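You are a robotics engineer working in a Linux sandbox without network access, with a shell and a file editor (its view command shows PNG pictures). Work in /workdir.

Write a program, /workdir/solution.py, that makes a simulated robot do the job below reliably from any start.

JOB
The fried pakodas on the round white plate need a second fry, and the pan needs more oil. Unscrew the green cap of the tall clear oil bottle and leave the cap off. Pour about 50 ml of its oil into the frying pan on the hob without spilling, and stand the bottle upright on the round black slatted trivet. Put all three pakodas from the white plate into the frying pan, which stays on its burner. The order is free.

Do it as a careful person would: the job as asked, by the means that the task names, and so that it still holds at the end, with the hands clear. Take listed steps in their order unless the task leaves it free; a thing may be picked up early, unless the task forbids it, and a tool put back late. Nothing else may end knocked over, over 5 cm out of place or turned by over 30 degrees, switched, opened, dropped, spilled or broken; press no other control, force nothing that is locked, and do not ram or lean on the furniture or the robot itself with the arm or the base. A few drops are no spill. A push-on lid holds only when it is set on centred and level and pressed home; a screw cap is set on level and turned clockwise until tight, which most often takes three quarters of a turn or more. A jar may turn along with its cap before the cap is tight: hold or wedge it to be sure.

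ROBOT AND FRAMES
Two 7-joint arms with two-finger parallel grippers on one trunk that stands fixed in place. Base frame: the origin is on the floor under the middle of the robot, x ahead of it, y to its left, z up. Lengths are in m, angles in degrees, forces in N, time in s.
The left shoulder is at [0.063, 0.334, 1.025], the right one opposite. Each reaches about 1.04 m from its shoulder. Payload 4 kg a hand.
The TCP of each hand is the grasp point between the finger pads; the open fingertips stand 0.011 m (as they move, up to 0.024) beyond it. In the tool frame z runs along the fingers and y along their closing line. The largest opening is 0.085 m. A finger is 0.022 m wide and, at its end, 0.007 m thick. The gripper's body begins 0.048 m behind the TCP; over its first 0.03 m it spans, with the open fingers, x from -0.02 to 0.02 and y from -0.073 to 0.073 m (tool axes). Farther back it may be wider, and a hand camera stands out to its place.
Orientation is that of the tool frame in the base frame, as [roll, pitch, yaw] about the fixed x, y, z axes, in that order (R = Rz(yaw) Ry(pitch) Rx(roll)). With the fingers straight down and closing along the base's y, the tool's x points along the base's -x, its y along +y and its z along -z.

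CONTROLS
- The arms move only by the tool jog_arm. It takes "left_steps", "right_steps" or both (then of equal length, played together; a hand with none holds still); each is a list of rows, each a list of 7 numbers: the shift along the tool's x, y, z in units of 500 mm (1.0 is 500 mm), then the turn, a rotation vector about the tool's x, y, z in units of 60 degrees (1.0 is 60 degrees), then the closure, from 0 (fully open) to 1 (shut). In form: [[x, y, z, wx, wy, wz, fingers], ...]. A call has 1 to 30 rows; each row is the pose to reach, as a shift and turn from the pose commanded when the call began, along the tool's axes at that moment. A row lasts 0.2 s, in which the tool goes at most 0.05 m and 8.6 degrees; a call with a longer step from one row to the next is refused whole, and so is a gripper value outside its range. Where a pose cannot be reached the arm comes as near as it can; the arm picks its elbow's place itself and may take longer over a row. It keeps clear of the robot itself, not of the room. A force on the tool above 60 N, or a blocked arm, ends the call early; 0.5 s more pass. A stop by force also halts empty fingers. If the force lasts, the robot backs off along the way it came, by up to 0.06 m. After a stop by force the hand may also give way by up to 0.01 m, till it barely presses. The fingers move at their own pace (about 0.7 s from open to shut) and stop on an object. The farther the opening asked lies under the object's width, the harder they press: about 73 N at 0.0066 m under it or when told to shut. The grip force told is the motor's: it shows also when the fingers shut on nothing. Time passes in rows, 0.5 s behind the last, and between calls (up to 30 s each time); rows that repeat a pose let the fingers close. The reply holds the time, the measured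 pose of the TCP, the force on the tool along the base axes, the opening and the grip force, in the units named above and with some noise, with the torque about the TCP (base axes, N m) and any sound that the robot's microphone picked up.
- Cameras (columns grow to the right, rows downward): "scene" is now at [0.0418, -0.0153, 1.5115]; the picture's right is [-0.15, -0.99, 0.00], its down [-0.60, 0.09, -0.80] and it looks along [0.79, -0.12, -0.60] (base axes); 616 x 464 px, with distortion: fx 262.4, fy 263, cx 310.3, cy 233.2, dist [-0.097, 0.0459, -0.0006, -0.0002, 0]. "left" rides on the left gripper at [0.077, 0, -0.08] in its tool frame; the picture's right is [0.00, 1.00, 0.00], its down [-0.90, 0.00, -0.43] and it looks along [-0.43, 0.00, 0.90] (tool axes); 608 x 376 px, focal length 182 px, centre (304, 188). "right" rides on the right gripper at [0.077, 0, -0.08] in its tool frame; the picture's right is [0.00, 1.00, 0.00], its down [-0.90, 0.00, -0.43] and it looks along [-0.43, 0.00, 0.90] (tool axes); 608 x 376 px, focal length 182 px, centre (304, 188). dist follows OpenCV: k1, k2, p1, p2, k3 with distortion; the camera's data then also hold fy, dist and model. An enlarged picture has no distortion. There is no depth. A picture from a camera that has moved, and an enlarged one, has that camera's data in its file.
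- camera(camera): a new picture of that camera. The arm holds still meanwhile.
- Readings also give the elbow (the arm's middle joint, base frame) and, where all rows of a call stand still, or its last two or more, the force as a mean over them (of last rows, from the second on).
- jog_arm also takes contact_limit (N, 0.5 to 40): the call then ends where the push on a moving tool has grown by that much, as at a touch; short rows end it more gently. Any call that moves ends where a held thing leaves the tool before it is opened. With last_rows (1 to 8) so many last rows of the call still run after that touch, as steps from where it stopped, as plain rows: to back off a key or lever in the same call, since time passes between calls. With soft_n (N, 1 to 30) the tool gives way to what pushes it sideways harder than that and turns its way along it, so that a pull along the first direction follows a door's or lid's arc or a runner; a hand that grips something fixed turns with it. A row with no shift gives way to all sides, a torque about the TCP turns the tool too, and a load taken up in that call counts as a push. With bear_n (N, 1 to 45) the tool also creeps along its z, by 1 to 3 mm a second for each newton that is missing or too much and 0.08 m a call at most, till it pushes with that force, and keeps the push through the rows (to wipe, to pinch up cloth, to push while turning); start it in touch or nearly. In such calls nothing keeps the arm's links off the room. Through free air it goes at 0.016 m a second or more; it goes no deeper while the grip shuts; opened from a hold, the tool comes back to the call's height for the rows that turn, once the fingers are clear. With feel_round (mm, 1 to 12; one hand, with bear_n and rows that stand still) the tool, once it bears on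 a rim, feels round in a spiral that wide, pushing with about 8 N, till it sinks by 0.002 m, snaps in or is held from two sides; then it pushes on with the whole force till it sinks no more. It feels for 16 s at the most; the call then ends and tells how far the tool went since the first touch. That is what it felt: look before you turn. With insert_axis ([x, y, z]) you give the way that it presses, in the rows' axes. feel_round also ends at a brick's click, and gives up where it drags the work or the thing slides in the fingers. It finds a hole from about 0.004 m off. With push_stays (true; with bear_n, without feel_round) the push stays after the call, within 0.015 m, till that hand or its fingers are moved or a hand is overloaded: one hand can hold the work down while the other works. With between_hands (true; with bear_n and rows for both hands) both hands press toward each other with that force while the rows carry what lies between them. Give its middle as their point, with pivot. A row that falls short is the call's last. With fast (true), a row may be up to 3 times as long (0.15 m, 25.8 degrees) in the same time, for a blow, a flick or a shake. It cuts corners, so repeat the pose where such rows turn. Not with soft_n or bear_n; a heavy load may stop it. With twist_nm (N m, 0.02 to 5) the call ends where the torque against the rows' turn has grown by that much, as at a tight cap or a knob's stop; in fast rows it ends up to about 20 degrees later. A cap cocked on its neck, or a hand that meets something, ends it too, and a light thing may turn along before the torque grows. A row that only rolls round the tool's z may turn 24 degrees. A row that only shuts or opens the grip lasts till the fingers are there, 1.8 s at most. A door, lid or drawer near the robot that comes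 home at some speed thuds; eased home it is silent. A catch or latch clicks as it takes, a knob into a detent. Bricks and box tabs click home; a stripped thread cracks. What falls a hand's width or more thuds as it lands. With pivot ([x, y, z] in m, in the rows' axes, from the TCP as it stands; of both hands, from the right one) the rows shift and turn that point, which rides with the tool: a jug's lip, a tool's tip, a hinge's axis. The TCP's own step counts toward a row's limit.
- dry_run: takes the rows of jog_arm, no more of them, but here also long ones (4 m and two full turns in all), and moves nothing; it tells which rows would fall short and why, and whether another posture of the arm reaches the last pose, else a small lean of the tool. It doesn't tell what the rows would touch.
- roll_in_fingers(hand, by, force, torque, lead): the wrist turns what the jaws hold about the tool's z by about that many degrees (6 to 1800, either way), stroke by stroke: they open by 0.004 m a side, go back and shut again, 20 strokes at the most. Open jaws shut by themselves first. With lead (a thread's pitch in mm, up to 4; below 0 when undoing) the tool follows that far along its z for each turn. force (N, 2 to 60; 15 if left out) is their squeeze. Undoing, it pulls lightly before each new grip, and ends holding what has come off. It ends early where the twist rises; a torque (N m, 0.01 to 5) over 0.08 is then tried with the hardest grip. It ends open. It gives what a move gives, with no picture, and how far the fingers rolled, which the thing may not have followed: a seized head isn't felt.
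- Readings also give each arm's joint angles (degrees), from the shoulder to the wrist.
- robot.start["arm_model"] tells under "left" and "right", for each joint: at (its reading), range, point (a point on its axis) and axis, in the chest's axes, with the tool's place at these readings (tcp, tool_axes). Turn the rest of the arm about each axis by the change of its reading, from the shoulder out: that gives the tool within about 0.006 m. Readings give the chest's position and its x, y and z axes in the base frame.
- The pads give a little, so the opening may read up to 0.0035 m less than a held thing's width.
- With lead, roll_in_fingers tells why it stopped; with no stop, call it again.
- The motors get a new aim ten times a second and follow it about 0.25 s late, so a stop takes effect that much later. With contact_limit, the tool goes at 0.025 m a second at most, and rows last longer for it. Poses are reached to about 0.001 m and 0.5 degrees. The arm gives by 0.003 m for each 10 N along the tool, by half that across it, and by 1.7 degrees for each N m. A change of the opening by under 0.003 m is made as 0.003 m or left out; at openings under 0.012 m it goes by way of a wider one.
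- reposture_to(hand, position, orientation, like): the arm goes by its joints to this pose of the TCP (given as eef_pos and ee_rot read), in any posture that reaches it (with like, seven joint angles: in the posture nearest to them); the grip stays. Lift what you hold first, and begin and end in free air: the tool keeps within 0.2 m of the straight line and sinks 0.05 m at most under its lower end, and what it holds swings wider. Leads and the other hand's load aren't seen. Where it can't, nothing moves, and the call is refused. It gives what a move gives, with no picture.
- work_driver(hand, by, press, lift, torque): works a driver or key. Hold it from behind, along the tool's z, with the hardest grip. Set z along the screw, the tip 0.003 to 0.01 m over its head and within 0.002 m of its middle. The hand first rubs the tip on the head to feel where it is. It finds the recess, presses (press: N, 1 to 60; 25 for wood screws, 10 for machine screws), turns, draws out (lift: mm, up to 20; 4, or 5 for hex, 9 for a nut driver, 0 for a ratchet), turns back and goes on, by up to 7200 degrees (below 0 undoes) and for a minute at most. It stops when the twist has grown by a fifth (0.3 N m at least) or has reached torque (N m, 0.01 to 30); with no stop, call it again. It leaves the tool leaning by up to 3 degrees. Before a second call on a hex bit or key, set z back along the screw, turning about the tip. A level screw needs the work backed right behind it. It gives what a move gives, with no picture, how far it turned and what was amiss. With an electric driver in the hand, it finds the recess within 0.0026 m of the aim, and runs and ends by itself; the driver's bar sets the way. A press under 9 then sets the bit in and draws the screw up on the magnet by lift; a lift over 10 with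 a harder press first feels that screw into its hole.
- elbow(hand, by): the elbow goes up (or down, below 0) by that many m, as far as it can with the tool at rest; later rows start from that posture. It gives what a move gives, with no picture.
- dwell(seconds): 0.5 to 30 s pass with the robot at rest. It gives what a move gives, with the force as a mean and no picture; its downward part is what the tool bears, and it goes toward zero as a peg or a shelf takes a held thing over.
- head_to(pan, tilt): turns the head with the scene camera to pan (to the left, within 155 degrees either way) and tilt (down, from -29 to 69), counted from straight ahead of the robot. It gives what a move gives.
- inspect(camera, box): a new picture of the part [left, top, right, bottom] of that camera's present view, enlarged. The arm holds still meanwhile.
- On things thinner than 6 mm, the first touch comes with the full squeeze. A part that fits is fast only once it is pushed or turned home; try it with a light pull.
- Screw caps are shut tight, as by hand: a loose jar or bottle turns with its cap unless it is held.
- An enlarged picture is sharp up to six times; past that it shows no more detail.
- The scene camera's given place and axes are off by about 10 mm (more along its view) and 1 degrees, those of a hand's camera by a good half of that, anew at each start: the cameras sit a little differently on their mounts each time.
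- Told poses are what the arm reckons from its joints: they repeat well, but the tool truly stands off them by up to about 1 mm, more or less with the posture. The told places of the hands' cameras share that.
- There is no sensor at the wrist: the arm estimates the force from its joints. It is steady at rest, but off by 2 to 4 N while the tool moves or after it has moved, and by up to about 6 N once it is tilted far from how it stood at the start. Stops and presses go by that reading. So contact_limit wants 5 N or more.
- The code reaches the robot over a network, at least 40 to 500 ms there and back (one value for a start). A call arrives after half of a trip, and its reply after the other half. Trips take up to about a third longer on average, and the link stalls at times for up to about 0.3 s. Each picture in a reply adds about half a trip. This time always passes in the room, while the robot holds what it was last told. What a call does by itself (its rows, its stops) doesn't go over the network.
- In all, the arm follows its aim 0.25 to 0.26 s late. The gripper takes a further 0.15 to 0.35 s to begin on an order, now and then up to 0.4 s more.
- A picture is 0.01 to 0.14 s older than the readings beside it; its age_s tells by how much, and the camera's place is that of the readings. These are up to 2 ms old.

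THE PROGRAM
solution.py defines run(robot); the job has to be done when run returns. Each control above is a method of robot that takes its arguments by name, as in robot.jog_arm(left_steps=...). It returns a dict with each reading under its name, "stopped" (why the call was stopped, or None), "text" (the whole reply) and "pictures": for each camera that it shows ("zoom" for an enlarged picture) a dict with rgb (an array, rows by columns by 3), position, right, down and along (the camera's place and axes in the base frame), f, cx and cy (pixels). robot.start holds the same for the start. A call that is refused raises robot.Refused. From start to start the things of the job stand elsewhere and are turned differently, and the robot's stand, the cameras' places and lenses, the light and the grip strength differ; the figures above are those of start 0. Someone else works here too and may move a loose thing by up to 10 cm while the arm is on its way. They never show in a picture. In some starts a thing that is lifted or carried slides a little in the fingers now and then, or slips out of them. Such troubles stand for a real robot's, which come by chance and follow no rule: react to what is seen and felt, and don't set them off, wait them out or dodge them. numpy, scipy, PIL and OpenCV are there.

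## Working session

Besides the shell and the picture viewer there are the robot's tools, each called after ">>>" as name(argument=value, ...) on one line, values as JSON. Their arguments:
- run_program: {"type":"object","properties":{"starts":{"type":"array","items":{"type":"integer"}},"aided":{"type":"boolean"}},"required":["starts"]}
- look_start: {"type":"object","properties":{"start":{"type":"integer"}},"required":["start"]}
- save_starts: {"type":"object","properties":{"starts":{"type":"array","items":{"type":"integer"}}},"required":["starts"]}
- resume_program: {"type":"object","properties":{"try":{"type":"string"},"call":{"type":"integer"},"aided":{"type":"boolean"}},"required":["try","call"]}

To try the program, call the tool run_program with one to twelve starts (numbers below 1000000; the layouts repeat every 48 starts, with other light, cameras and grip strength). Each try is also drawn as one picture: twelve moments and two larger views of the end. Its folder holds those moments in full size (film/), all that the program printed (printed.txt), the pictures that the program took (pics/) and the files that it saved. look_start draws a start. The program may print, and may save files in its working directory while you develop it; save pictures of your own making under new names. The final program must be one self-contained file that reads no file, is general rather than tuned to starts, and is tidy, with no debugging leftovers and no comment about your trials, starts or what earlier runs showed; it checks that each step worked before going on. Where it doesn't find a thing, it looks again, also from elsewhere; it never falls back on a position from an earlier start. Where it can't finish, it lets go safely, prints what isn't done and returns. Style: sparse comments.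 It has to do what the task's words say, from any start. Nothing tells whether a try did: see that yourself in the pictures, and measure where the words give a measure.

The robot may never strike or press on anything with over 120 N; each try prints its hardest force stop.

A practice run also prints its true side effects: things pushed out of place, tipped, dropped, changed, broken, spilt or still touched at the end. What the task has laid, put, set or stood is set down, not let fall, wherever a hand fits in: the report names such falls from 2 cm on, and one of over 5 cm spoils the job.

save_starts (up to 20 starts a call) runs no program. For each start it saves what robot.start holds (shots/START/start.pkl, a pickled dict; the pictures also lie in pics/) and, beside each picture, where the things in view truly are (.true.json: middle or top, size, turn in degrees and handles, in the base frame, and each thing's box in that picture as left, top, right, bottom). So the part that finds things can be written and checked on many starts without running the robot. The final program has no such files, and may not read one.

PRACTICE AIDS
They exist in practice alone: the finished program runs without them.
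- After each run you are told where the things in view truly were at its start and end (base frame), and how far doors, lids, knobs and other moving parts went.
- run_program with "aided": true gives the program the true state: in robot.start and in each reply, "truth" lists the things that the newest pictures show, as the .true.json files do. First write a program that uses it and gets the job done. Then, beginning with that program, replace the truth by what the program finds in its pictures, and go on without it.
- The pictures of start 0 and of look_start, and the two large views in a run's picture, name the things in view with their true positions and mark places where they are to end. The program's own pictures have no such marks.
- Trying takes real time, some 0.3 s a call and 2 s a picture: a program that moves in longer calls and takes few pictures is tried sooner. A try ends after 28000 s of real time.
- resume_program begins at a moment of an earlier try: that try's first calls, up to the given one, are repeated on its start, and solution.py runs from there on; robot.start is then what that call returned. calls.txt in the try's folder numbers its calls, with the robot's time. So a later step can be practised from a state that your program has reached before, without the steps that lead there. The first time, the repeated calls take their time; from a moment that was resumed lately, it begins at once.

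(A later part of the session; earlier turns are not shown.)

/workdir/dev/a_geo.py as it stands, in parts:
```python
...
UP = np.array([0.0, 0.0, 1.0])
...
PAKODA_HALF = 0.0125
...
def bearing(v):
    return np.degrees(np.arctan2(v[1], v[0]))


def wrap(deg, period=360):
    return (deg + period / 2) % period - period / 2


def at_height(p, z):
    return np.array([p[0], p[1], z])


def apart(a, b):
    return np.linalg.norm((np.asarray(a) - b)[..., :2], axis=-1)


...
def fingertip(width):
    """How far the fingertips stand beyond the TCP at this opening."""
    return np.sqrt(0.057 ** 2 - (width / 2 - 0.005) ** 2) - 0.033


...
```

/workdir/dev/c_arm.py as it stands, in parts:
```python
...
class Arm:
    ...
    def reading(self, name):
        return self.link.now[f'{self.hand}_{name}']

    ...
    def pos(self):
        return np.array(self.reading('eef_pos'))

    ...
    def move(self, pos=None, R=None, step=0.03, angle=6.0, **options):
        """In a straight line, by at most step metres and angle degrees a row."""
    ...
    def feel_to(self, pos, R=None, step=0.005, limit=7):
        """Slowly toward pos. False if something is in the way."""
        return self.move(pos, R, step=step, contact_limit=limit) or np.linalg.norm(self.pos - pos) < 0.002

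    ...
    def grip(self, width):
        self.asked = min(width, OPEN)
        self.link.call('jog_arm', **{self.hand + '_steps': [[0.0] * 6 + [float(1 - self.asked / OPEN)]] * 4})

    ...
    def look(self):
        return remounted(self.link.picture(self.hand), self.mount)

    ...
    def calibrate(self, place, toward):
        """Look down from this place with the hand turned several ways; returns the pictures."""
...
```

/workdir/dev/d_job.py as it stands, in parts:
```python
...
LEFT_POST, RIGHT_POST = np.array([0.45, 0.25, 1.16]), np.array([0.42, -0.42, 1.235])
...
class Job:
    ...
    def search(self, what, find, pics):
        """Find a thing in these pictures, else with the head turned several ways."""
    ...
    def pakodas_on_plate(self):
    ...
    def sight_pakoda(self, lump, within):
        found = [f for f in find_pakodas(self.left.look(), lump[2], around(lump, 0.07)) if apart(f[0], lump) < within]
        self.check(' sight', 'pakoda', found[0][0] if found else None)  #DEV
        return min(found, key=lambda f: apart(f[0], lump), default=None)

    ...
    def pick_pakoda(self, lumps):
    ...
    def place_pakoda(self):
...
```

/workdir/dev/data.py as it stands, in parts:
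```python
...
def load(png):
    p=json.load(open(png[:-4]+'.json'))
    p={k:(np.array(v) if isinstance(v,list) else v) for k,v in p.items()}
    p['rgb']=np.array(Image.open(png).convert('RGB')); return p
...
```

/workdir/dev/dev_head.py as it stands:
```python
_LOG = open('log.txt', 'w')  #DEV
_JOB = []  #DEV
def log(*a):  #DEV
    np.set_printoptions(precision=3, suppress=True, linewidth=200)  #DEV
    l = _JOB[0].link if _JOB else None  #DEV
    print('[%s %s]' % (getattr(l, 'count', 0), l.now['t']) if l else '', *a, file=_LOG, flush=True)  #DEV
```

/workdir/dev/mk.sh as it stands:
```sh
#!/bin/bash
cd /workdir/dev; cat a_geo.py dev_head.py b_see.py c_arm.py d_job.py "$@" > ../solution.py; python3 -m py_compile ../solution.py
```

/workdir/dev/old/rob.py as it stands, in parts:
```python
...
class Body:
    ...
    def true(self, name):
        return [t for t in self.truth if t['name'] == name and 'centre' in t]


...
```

```bash
cd /workdir/dev; cat > e15.py <<'EOF'


def run(robot):
    import traceback
    job = Job(robot); _JOB.append(job)
    rng = np.random.default_rng(list(__import__('os').urandom(4)))
    views = job.left.calibrate(LEFT_POST, -35)
    job.plate = job.search('plate', find_plate, views)
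    job.pan = job.search('pan', find_pan, views[::-1])
    arm = job.left
    b = job.link.truth['sunflower oil bottle'][0]['centre']
    spots = [(0.449, -0.299), (0.415, -0.327), (0.549, -0.44), (0.647, -0.511), (0.416, -0.265), (0.435, -0.448), (0.525, -0.524), (0.346, -0.367), (0.456, -0.384), (0.355, -0.407), (0.564, -0.453), (0.507, -0.346)]
    gap = [0.0271, 0.0263, 0.0255][int(np.argmin([apart(b, p + (0,)) for p in spots])) % 3]
    log('GAP', gap)
    def state(floor):
        return 'z%.1f f%.1f w%.1f s%.1f' % ((arm.pos[2] - fingertip(arm.width) - floor) * 1000, arm.reading('wrist_force')[2], arm.width * 1000, arm.squeeze)
    def near(lump):
        return min(job.link.truth['pakoda'], key=lambda t: apart(t['centre'], lump))
    def reach_round(lump, R, width):
        floor = lump[2] - PAKODA_HALF
        tip = fingertip(gap)
        arm.asked = gap
        arm.move(lump + 0.045 * UP, R, angle=8.4)
        if job.sight_pakoda(lump, 0.012) is None:
            return False
        for i in range(3):
            t = near(lump)
            out = ['off %.1f yaw %.0f' % (((t['centre'] - lump) @ R[:, 1]) * 1000, wrap(t['yaw'] + 180 - bearing(R[:, 0]), 180))]
            arm.feel_to(at_height(lump, floor + 0.024 + tip), R, step=0.002, limit=7); out.append(state(floor))
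            ok = arm.feel_to(at_height(lump, floor + 0.013 + tip), R, step=0.0008, limit=12); out.append(state(floor))
            if ok:
                ok = arm.feel_to(at_height(lump, floor + 0.003 + tip), R, step=0.0008, limit=12); out.append(state(floor))
            down = arm.pos
            arm.move(arm.pos + 0.015 * UP, step=0.005); out.append(state(floor))
            arm.look(); t = near(lump)
            log('WEDGE', ok, ' | '.join(out), 'lift %.1f tilt %s' % ((t['centre'][2] - lump[2]) * 1000, t['tilt']))
            if i == 2 or job.link.now['t'] > 330:
                return True
            arm.feel_to(at_height(lump, down[2] + 0.003), step=0.003)
            arm.grip(0.036)
            arm.move(lump + 0.045 * UP, R, step=0.01)
            arm.grip(gap)
            s = job.sight_pakoda(lump, 0.012)
            if s is None:
                return False
    job.reach_round = reach_round
    def pinch(width):
        return arm.squeeze > 1
    job.pinch = pinch
    try:
        for _ in range(4):
            if job.link.now['t'] > 300: break
            lumps = job.pakodas_on_plate()
            if not lumps: break
            if job.pick_pakoda(lumps):
                job.held_at[2] += 0.015
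                job.held_at = np.array([0, 0, fingertip(gap) - 0.008])
                job.place_pakoda()
    except Exception:
        log(traceback.format_exc())
EOF
./mk.sh e15.py; ls ../runs | tail -15; grep -h "truth\|true" ../runs/023_start1/log.txt | head -3; python3 - <<'EOF'
import json,glob
f=sorted(glob.glob('/workdir/shots/1/pics/*scene.true.json')+glob.glob('/workdir/shots/1/*scene.true.json'))[0]
d=json.load(open(f))
for t in (d if isinstance(d,list) else d.get('things',d)):
    if 'pakoda' in str(t): print(t)
EOF
```

```text
022_start43
022_start5
022_start6
023_start1
023_start10
023_start15
023_start18
023_start21
023_start24
023_start3
023_start33
023_start36
023_start43
023_start5
023_start6
[14 26.5]  sight [0.55  0.23  0.888] err mm [-0.064  0.367] true [0.55, 0.23, 0.889] -90.0 0
[16 31.8]  sight [0.549 0.23  0.888] err mm [-1.319  0.32 ] true [0.55, 0.23, 0.889] -90.0 0
[16 31.8]  lump yaw -80 width 0.0298 [0.549 0.23  0.888] err mm [-0.691  0.344] true [0.55, 0.23, 0.889] -90.0 0
{'name': 'pakoda', 'centre': [0.485, 0.27, 0.889], 'size': [0.037, 0.032, 0.025], 'yaw': -90.0, 'tilt': 0, 'foot_top_z': [0.876, 0.901], 'box': [150, 251, 166, 265]}
{'name': 'pakoda', 'centre': [0.485, 0.19, 0.888], 'size': [0.038, 0.033, 0.023], 'yaw': -90.0, 'tilt': 0, 'foot_top_z': [0.876, 0.9], 'box': [183, 245, 199, 260]}
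{'name': 'pakoda', 'centre': [0.55, 0.23, 0.889], 'size': [0.036, 0.031, 0.025], 'yaw': -90.0, 'tilt': 0, 'foot_top_z': [0.876, 0.901], 'box': [169, 228, 184, 241]}
```

>>> run_program(starts=[1,3,5,18,24,33,6,10,15,21,36,43], aided=true)

```text
start 1: the program ran to its end; ended at 256 s after 147 calls; force stops 0; side effects: none; picture: runs/024_start1/film.png
truly, at the start (base frame, m): sunflower oil bottle middle [0.449, -0.299, 1.006], turned 147.0 degrees; frying pan middle [0.804, -0.126, 0.948], turned -114.0 degrees; trivet top [0.471, -0.018, 0.888], turned -108.0 degrees; pakoda middle [0.485, 0.27, 0.889], turned -90.0 degrees; pakoda middle [0.485, 0.19, 0.888], turned -90.0 degrees; pakoda middle [0.55, 0.23, 0.889], turned -90.0 degrees; lid middle [0.449, -0.299, 1.137], turned 147.0 degrees; side plate middle [0.51, 0.23, 0.88], turned -90.0 degrees; trivet middle [0.471, -0.018, 0.879], turned -108.0 degrees
truly, at the end (base frame, m): sunflower oil bottle middle [0.449, -0.299, 1.006], turned 147.0 degrees; frying pan middle [0.804, -0.126, 0.948], turned -114.0 degrees; trivet top [0.471, -0.018, 0.888], turned -108.0 degrees; pakoda middle [0.808, -0.035, 0.933], turned -18.0 degrees; pakoda middle [0.869, -0.033, 0.932], turned -20.0 degrees; pakoda middle [0.845, -0.087, 0.933], turned -29.0 degrees; side plate middle [0.51, 0.23, 0.88], turned -90.0 degrees; lid middle [0.449, -0.299, 1.137], turned 147.0 degrees; trivet middle [0.471, -0.018, 0.879], turned -108.0 degrees; batter bowl middle [0.78, 0.405, 0.911], turned -90.0 degrees; large burner crown middle [0.826, -0.037, 0.895], turned -90.0 degrees
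truly, parts that move: top drawer slides from 0 (shut) to 475 (open) mm: 0 at the start, 0 to 0 on the way, 0 at the end; front left knob turns from 0 (shut) to 160 (open) degrees: 160 at the start, 160 to 160 on the way, 160 at the end; left hob cupboard door turns from 0 (shut) to 108 (open) degrees: 0 at the start, 0 to 0 on the way, 0 at the end

start 3: the program ran to its end; ended at 334 s after 172 calls; force stops 0; side effects: none; picture: runs/024_start3/film.png
truly, at the start (base frame, m): sunflower oil bottle middle [0.415, -0.327, 1.006], turned -111.0 degrees; frying pan middle [0.804, -0.126, 0.948], turned -114.0 degrees; trivet top [0.547, -0.062, 0.888], turned -119.0 degrees; pakoda middle [0.485, 0.27, 0.889], turned -90.0 degrees; pakoda middle [0.485, 0.19, 0.888], turned -90.0 degrees; pakoda middle [0.55, 0.23, 0.889], turned -90.0 degrees; lid middle [0.415, -0.327, 1.137], turned -111.0 degrees; side plate middle [0.51, 0.23, 0.88], turned -90.0 degrees; trivet middle [0.547, -0.062, 0.879], turned -119.0 degrees
truly, at the end (base frame, m): sunflower oil bottle middle [0.415, -0.327, 1.006], turned -111.0 degrees; frying pan middle [0.804, -0.126, 0.948], turned -114.0 degrees; trivet top [0.547, -0.062, 0.888], turned -119.0 degrees; pakoda middle [0.485, 0.27, 0.889], turned -90.0 degrees; pakoda middle [0.866, -0.03, 0.932], turned -14.0 degrees; pakoda middle [0.846, -0.085, 0.932], turned -29.0 degrees; large burner crown middle [0.826, -0.037, 0.895], turned -90.0 degrees; lid middle [0.415, -0.327, 1.137], turned -111.0 degrees; left pan support middle [0.957, -0.036, 0.903], turned -90.0 degrees; trivet middle [0.547, -0.062, 0.879], turned -119.0 degrees; medium burner cap middle [1.061, -0.03, 0.906], turned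 -90.0 degrees; medium burner crown middle [1.061, -0.03, 0.895], turned -90.0 degrees; wok burner cap middle [0.944, -0.296, 0.905], turned -90.0 degrees; wok burner crown middle [0.944, -0.296, 0.894], turned -90.0 degrees; middle pan support middle [0.957, -0.297, 0.903], turned -90.0 degrees; side plate middle [0.51, 0.23, 0.88], turned -90.0 degrees
truly, parts that move: top drawer slides from 0 (shut) to 475 (open) mm: 0 at the start, 0 to 0 on the way, 0 at the end; front left knob turns from 0 (shut) to 160 (open) degrees: 160 at the start, 160 to 160 on the way, 160 at the end; left hob cupboard door turns from 0 (shut) to 108 (open) degrees: 0 at the start, 0 to 0 on the way, 0 at the end

start 5: the program ran to its end; ended at 242 s after 138 calls; force stops 0; side effects: none; picture: runs/024_start5/film.png
truly, at the start (base frame, m): sunflower oil bottle middle [0.549, -0.44, 1.006], turned 31.0 degrees; frying pan middle [0.804, -0.176, 0.948], turned -114.0 degrees; trivet top [0.514, -0.198, 0.888], turned 71.0 degrees; pakoda middle [0.485, 0.22, 0.889], turned -90.0 degrees; pakoda middle [0.485, 0.14, 0.888], turned -90.0 degrees; pakoda middle [0.55, 0.18, 0.889], turned -90.0 degrees; lid middle [0.549, -0.44, 1.137], turned 31.0 degrees; side plate middle [0.51, 0.18, 0.88], turned -90.0 degrees
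truly, at the end (base frame, m): sunflower oil bottle middle [0.549, -0.44, 1.006], turned 31.0 degrees; frying pan middle [0.804, -0.176, 0.948], turned -114.0 degrees; trivet top [0.514, -0.198, 0.888], turned 71.0 degrees; pakoda middle [0.485, 0.22, 0.889], turned -90.0 degrees; pakoda middle [0.542, 0.169, 0.888], turned -104.0 degrees; pakoda middle [0.842, -0.135, 0.932], turned -31.0 degrees; side plate middle [0.51, 0.18, 0.88], turned -90.0 degrees; batter bowl middle [0.78, 0.355, 0.911], turned -90.0 degrees; lid middle [0.549, -0.44, 1.137], turned 31.0 degrees; trivet middle [0.514, -0.198, 0.879], turned 71.0 degrees; large burner crown middle [0.826, -0.087, 0.895], turned -90.0 degrees; tablespoon middle [0.76, 0.5, 0.88], turned -8.0 degrees
truly, parts that move: top drawer slides from 0 (shut) to 475 (open) mm: 0 at the start, 0 to 0 on the way, 0 at the end; front left knob turns from 0 (shut) to 160 (open) degrees: 160 at the start, 160 to 160 on the way, 160 at the end; left hob cupboard door turns from 0 (shut) to 108 (open) degrees: 0 at the start, 0 to 0 on the way, 0 at the end

start 18: the program ran to its end; ended at 294 s after 163 calls; force stops 0; side effects: pakoda broken; picture: runs/024_start18/film.png
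truly, at the start (base frame, m): sunflower oil bottle middle [0.525, -0.524, 1.006], turned 152.0 degrees; frying pan middle [0.804, -0.176, 0.948], turned -114.0 degrees; trivet top [0.511, -0.071, 0.888], turned 34.0 degrees; pakoda middle [0.485, 0.22, 0.889], turned -90.0 degrees; pakoda middle [0.485, 0.14, 0.888], turned -90.0 degrees; pakoda middle [0.55, 0.18, 0.889], turned -90.0 degrees; lid middle [0.525, -0.524, 1.137], turned 152.0 degrees; side plate middle [0.51, 0.18, 0.88], turned -90.0 degrees; trivet middle [0.511, -0.071, 0.879], turned 34.0 degrees
truly, at the end (base frame, m): sunflower oil bottle middle [0.525, -0.524, 1.006], turned 152.0 degrees; frying pan middle [0.804, -0.176, 0.948], turned -114.0 degrees; trivet top [0.511, -0.071, 0.888], turned 34.0 degrees; pakoda middle [0.485, 0.22, 0.889], turned -90.0 degrees; pakoda middle [0.483, 0.144, 0.888], turned -74.0 degrees; pakoda middle [0.844, -0.136, 0.932], turned -37.0 degrees; side plate middle [0.51, 0.18, 0.88], turned -90.0 degrees; trivet middle [0.511, -0.071, 0.879], turned 34.0 degrees; batter bowl middle [0.78, 0.355, 0.911], turned -90.0 degrees; lid middle [0.525, -0.524, 1.137], turned 152.0 degrees; large burner crown middle [0.826, -0.087, 0.895], turned -90.0 degrees
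truly, parts that move: top drawer slides from 0 (shut) to 475 (open) mm: 0 at the start, 0 to 0 on the way, 0 at the end; front left knob turns from 0 (shut) to 160 (open) degrees: 160 at the start, 160 to 160 on the way, 160 at the end; back left knob turns from 0 (shut) to 160 (open) degrees: 0 at the start, 0 to 0 on the way, 0 at the end; left hob cupboard door turns from 0 (shut) to 108 (open) degrees: 0 at the start, 0 to 0 on the way, 0 at the end

start 24: the program ran to its end; ended at 150 s after 79 calls; force stops 0; side effects: pakoda broken; picture: runs/024_start24/film.png
truly, at the start (base frame, m): sunflower oil bottle middle [0.456, -0.384, 1.006], turned 51.0 degrees; frying pan middle [0.854, -0.126, 0.948], turned -114.0 degrees; trivet top [0.6, -0.029, 0.888], turned 37.0 degrees; pakoda middle [0.535, 0.27, 0.889], turned -90.0 degrees; pakoda middle [0.535, 0.19, 0.888], turned -90.0 degrees; pakoda middle [0.6, 0.23, 0.889], turned -90.0 degrees; lid middle [0.456, -0.384, 1.137], turned 51.0 degrees; side plate middle [0.56, 0.23, 0.88], turned -90.0 degrees
truly, at the end (base frame, m): sunflower oil bottle middle [0.456, -0.384, 1.006], turned 51.0 degrees; frying pan middle [0.854, -0.126, 0.948], turned -114.0 degrees; trivet top [0.6, -0.029, 0.888], turned 37.0 degrees; pakoda middle [0.535, 0.27, 0.889], turned -90.0 degrees; pakoda middle [0.535, 0.19, 0.888], turned -90.0 degrees; pakoda middle [0.602, 0.229, 0.889], turned -108.0 degrees; side plate middle [0.56, 0.23, 0.88], turned -90.0 degrees; trivet middle [0.6, -0.029, 0.879], turned 37.0 degrees; lid middle [0.456, -0.384, 1.137], turned 51.0 degrees; large burner cap middle [0.876, -0.037, 0.905], turned -90.0 degrees; batter bowl middle [0.83, 0.405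, 0.911], turned -90.0 degrees; large burner crown middle [0.876, -0.037, 0.895], turned -90.0 degrees
truly, parts that move: top drawer slides from 0 (shut) to 475 (open) mm: 0 at the start, 0 to 0 on the way, 0 at the end

start 33: the program ran to its end; ended at 305 s after 154 calls; force stops 0; side effects: pakoda broken; picture: runs/024_start33/film.png
truly, at the start (base frame, m): sunflower oil bottle middle [0.355, -0.407, 1.006], turned 57.0 degrees; frying pan middle [0.754, -0.076, 0.948], turned -114.0 degrees; trivet top [0.476, -0.221, 0.888], turned 21.0 degrees; pakoda middle [0.435, 0.32, 0.889], turned -90.0 degrees; pakoda middle [0.435, 0.24, 0.888], turned -90.0 degrees; pakoda middle [0.5, 0.28, 0.889], turned -90.0 degrees; lid middle [0.355, -0.407, 1.137], turned 57.0 degrees; trivet middle [0.476, -0.221, 0.879], turned 21.0 degrees; side plate middle [0.46, 0.28, 0.88], turned -90.0 degrees
truly, at the end (base frame, m): sunflower oil bottle middle [0.355, -0.407, 1.006], turned 57.0 degrees; frying pan middle [0.754, -0.076, 0.948], turned -114.0 degrees; trivet top [0.476, -0.221, 0.888], turned 21.0 degrees; pakoda middle [0.435, 0.32, 0.889], turned -90.0 degrees; pakoda middle [0.435, 0.24, 0.888], turned -90.0 degrees; pakoda middle [0.496, 0.271, 0.889], turned -79.0 degrees; side plate middle [0.46, 0.28, 0.88], turned -90.0 degrees; lid middle [0.355, -0.407, 1.137], turned 57.0 degrees; batter bowl middle [0.73, 0.455, 0.911], turned -90.0 degrees; large burner crown middle [0.776, 0.013, 0.895], turned -90.0 degrees; trivet middle [0.476, -0.221, 0.879], turned 21.0 degrees; tablespoon middle [0.71, 0.6, 0.88], turned -8.0 degrees
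truly, parts that move: top drawer slides from 0 (shut) to 475 (open) mm: 0 at the start, 0 to 0 on the way, 0 at the end; left hob cupboard door turns from 0 (shut) to 108 (open) degrees: 0 at the start, 0 to 0 on the way, 0 at the end

start 6: the program ran to its end; ended at 351 s after 163 calls; force stops 0; side effects: none; picture: runs/024_start6/film.png
truly, at the start (base frame, m): sunflower oil bottle middle [0.647, -0.511, 1.006], turned -68.0 degrees; frying pan middle [0.854, -0.176, 0.948], turned -114.0 degrees; trivet top [0.595, -0.267, 0.888], turned -177.0 degrees; pakoda middle [0.535, 0.22, 0.889], turned -90.0 degrees; pakoda middle [0.535, 0.14, 0.888], turned -90.0 degrees; pakoda middle [0.6, 0.18, 0.889], turned -90.0 degrees; lid middle [0.647, -0.511, 1.137], turned -68.0 degrees; side plate middle [0.56, 0.18, 0.88], turned -90.0 degrees
truly, at the end (base frame, m): sunflower oil bottle middle [0.647, -0.511, 1.006], turned -68.0 degrees; frying pan middle [0.854, -0.176, 0.948], turned -114.0 degrees; trivet top [0.595, -0.267, 0.888], turned -177.0 degrees; pakoda middle [0.535, 0.22, 0.889], turned -90.0 degrees; pakoda middle [0.538, 0.147, 0.888], turned -79.0 degrees; pakoda middle [0.9, -0.136, 0.932], turned -28.0 degrees; side plate middle [0.56, 0.18, 0.88], turned -90.0 degrees; batter bowl middle [0.83, 0.355, 0.911], turned -90.0 degrees; large burner crown middle [0.876, -0.087, 0.895], turned -90.0 degrees; lid middle [0.647, -0.511, 1.137], turned -68.0 degrees; trivet middle [0.595, -0.267, 0.879], turned -177.0 degrees
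truly, parts that move: top drawer slides from 0 (shut) to 475 (open) mm: 0 at the start, 0 to 0 on the way, 0 at the end; front left knob turns from 0 (shut) to 160 (open) degrees: 160 at the start, 160 to 160 on the way, 160 at the end; back left knob turns from 0 (shut) to 160 (open) degrees: 0 at the start, 0 to 0 on the way, 0 at the end; left hob cupboard door turns from 0 (shut) to 108 (open) degrees: 0 at the start, 0 to 0 on the way, 0 at the end

start 10: the program ran to its end; ended at 322 s after 163 calls; force stops 0; side effects: none; picture: runs/024_start10/film.png
truly, at the start (base frame, m): sunflower oil bottle middle [0.416, -0.265, 1.006], turned -13.0 degrees; frying pan middle [0.804, -0.076, 0.948], turned -114.0 degrees; trivet top [0.543, -0.018, 0.888], turned -27.0 degrees; pakoda middle [0.485, 0.32, 0.889], turned -90.0 degrees; pakoda middle [0.485, 0.24, 0.888], turned -90.0 degrees; pakoda middle [0.55, 0.28, 0.889], turned -90.0 degrees; lid middle [0.416, -0.265, 1.137], turned -13.0 degrees; side plate middle [0.51, 0.28, 0.88], turned -90.0 degrees; trivet middle [0.543, -0.018, 0.879], turned -27.0 degrees
truly, at the end (base frame, m): sunflower oil bottle middle [0.416, -0.265, 1.006], turned -13.0 degrees; frying pan middle [0.804, -0.076, 0.948], turned -114.0 degrees; trivet top [0.543, -0.018, 0.888], turned -27.0 degrees; pakoda middle [0.485, 0.32, 0.889], turned -90.0 degrees; pakoda middle [0.478, 0.243, 0.888], turned -101.0 degrees; pakoda middle [0.846, -0.034, 0.932], turned -28.0 degrees; side plate middle [0.51, 0.28, 0.88], turned -90.0 degrees; lid middle [0.416, -0.265, 1.137], turned -13.0 degrees; trivet middle [0.543, -0.018, 0.879], turned -27.0 degrees; batter bowl middle [0.78, 0.455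, 0.911], turned -90.0 degrees; large burner crown middle [0.826, 0.013, 0.895], turned -90.0 degrees
truly, parts that move: top drawer slides from 0 (shut) to 475 (open) mm: 0 at the start, 0 to 0 on the way, 0 at the end; front left knob turns from 0 (shut) to 160 (open) degrees: 160 at the start, 160 to 160 on the way, 160 at the end; left hob cupboard door turns from 0 (shut) to 108 (open) degrees: 0 at the start, 0 to 0 on the way, 0 at the end

start 15: the program ran to its end; ended at 284 s after 133 calls; force stops 0; side effects: pakoda broken; picture: runs/024_start15/film.png
truly, at the start (base frame, m): sunflower oil bottle middle [0.435, -0.448, 1.006], turned -157.0 degrees; frying pan middle [0.754, -0.126, 0.948], turned -114.0 degrees; trivet top [0.438, -0.259, 0.888], turned -110.0 degrees; pakoda middle [0.435, 0.27, 0.889], turned -90.0 degrees; pakoda middle [0.435, 0.19, 0.888], turned -90.0 degrees; pakoda middle [0.5, 0.23, 0.889], turned -90.0 degrees; lid middle [0.435, -0.448, 1.137], turned -156.0 degrees; trivet middle [0.438, -0.259, 0.879], turned -110.0 degrees; side plate middle [0.46, 0.23, 0.88], turned -90.0 degrees
truly, at the end (base frame, m): sunflower oil bottle middle [0.435, -0.448, 1.006], turned -157.0 degrees; frying pan middle [0.754, -0.126, 0.948], turned -114.0 degrees; trivet top [0.438, -0.259, 0.888], turned -110.0 degrees; pakoda middle [0.435, 0.27, 0.889], turned -90.0 degrees; pakoda middle [0.782, -0.078, 0.932], turned -18.0 degrees; pakoda middle [0.499, 0.23, 0.889], turned -88.0 degrees; large burner crown middle [0.776, -0.037, 0.895], turned -90.0 degrees; left pan support middle [0.907, -0.036, 0.903], turned -90.0 degrees; lid middle [0.435, -0.448, 1.137], turned -156.0 degrees; medium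 burner cap middle [1.011, -0.03, 0.906], turned -90.0 degrees; medium burner crown middle [1.011, -0.03, 0.895], turned -90.0 degrees; front left knob middle [0.638, -0.35, 0.904], turned to 160.0 degrees (shut 0.0, open 160.0); wok burner cap middle [0.894, -0.296, 0.905], turned -90.0 degrees; wok burner crown middle [0.894, -0.296, 0.894], turned -90.0 degrees; middle pan support middle [0.907, -0.297, 0.903], turned -90.0 degrees; trivet middle [0.438, -0.259, 0.879], turned -110.0 degrees
truly, parts that move: top drawer slides from 0 (shut) to 475 (open) mm: 0 at the start, 0 to 0 on the way, 0 at the end; left hob cupboard door turns from 0 (shut) to 108 (open) degrees: 0 at the start, 0 to 0 on the way, 0 at the end; front left knob turns from 0 (shut) to 160 (open) degrees: 160 at the start, 160 to 160 on the way, 160 at the end; back left knob turns from 0 (shut) to 160 (open) degrees: 0 at the start, 0 to 0 on the way, 0 at the end

start 21: the program ran to its end; ended at 310 s after 163 calls; force stops 0; side effects: pakoda broken; picture: runs/024_start21/film.png
truly, at the start (base frame, m): sunflower oil bottle middle [0.346, -0.367, 1.006], turned 167.0 degrees; frying pan middle [0.754, -0.176, 0.948], turned -114.0 degrees; trivet top [0.452, -0.158, 0.888], turned -174.0 degrees; pakoda middle [0.435, 0.22, 0.889], turned -90.0 degrees; pakoda middle [0.435, 0.14, 0.888], turned -90.0 degrees; pakoda middle [0.5, 0.18, 0.889], turned -90.0 degrees; lid middle [0.346, -0.367, 1.137], turned 167.0 degrees; trivet middle [0.452, -0.158, 0.879], turned -174.0 degrees; side plate middle [0.46, 0.18, 0.88], turned -90.0 degrees
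truly, at the end (base frame, m): sunflower oil bottle middle [0.346, -0.367, 1.006], turned 167.0 degrees; frying pan middle [0.754, -0.176, 0.948], turned -114.0 degrees; trivet top [0.452, -0.158, 0.888], turned -174.0 degrees; pakoda middle [0.435, 0.22, 0.889], turned -90.0 degrees; pakoda middle [0.431, 0.139, 0.888], turned -75.0 degrees; pakoda middle [0.792, -0.134, 0.932], turned -38.0 degrees; side plate middle [0.46, 0.18, 0.88], turned -90.0 degrees; lid middle [0.346, -0.367, 1.137], turned 167.0 degrees; trivet middle [0.452, -0.158, 0.879], turned -174.0 degrees; batter bowl middle [0.73, 0.355, 0.911], turned -90.0 degrees; large burner crown middle [0.776, -0.087, 0.895], turned -90.0 degrees
truly, parts that move: top drawer slides from 0 (shut) to 475 (open) mm: 0 at the start, 0 to 0 on the way, 0 at the end; front left knob turns from 0 (shut) to 160 (open) degrees: 160 at the start, 160 to 160 on the way, 160 at the end; left hob cupboard door turns from 0 (shut) to 108 (open) degrees: 0 at the start, 0 to 0 on the way, 0 at the end

start 36: the program ran to its end; ended at 344 s after 163 calls; force stops 0; side effects: pakoda broken; picture: runs/024_start36/film.png
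truly, at the start (base frame, m): sunflower oil bottle middle [0.564, -0.453, 1.006], turned -72.0 degrees; frying pan middle [0.854, -0.176, 0.948], turned -114.0 degrees; trivet top [0.581, -0.123, 0.888], turned -113.0 degrees; pakoda middle [0.535, 0.22, 0.889], turned -90.0 degrees; pakoda middle [0.535, 0.14, 0.888], turned -90.0 degrees; pakoda middle [0.6, 0.18, 0.889], turned -90.0 degrees; lid middle [0.564, -0.453, 1.137], turned -72.0 degrees; side plate middle [0.56, 0.18, 0.88], turned -90.0 degrees
truly, at the end (base frame, m): sunflower oil bottle middle [0.564, -0.453, 1.006], turned -72.0 degrees; frying pan middle [0.854, -0.176, 0.948], turned -114.0 degrees; trivet top [0.581, -0.123, 0.888], turned -113.0 degrees; pakoda middle [0.535, 0.22, 0.889], turned -90.0 degrees; pakoda middle [0.527, 0.137, 0.888], turned -95.0 degrees; pakoda middle [0.895, -0.133, 0.932], turned -25.0 degrees; side plate middle [0.56, 0.18, 0.88], turned -90.0 degrees; trivet middle [0.581, -0.123, 0.879], turned -113.0 degrees; lid middle [0.564, -0.453, 1.137], turned -72.0 degrees; batter bowl middle [0.83, 0.355, 0.911], turned -90.0 degrees; large burner crown middle [0.876, -0.087, 0.895], turned -90.0 degrees
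truly, parts that move: top drawer slides from 0 (shut) to 475 (open) mm: 0 at the start, 0 to 0 on the way, 0 at the end; front left knob turns from 0 (shut) to 160 (open) degrees: 160 at the start, 160 to 160 on the way, 160 at the end; left hob cupboard door turns from 0 (shut) to 108 (open) degrees: 0 at the start, 0 to 0 on the way, 0 at the end

start 43: the program ran to its end; ended at 329 s after 172 calls; force stops 0; side effects: none; picture: runs/024_start43/film.png
truly, at the start (base frame, m): sunflower oil bottle middle [0.507, -0.346, 1.006], turned 48.0 degrees; frying pan middle [0.854, -0.076, 0.948], turned -114.0 degrees; trivet top [0.54, -0.05, 0.888], turned 175.0 degrees; pakoda middle [0.535, 0.32, 0.889], turned -90.0 degrees; pakoda middle [0.535, 0.24, 0.888], turned -90.0 degrees; pakoda middle [0.6, 0.28, 0.889], turned -90.0 degrees; lid middle [0.507, -0.346, 1.137], turned 48.0 degrees; trivet middle [0.54, -0.05, 0.879], turned 175.0 degrees
truly, at the end (base frame, m): sunflower oil bottle middle [0.507, -0.346, 1.006], turned 48.0 degrees; frying pan middle [0.854, -0.076, 0.948], turned -114.0 degrees; trivet top [0.54, -0.05, 0.888], turned 175.0 degrees; pakoda middle [0.535, 0.32, 0.889], turned -90.0 degrees; pakoda middle [0.917, 0.021, 0.932], turned -4.0 degrees; pakoda middle [0.901, -0.035, 0.932], turned -27.0 degrees; large burner crown middle [0.876, 0.013, 0.895], turned -90.0 degrees; left pan support middle [1.007, 0.014, 0.903], turned -90.0 degrees; lid middle [0.507, -0.346, 1.137], turned 48.0 degrees; medium burner cap middle [1.111, 0.02, 0.906], turned -90.0 degrees; medium burner crown middle [1.111, 0.02, 0.895], turned -90.0 degrees; trivet middle [0.54, -0.05, 0.879], turned 175.0 degrees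; wok burner cap middle [0.994, -0.246, 0.905], turned -90.0 degrees; wok burner crown middle [0.994, -0.246, 0.894], turned -90.0 degrees; middle pan support middle [1.007, -0.247, 0.903], turned -90.0 degrees; side plate middle [0.56, 0.28, 0.88], turned -90.0 degrees
truly, parts that move: top drawer slides from 0 (shut) to 475 (open) mm: 0 at the start, 0 to 0 on the way, 0 at the end; front left knob turns from 0 (shut) to 160 (open) degrees: 160 at the start, 160 to 160 on the way, 160 at the end; left hob cupboard door turns from 0 (shut) to 108 (open) degrees: 0 at the start, 0 to 0 on the way, 0 at the end
```

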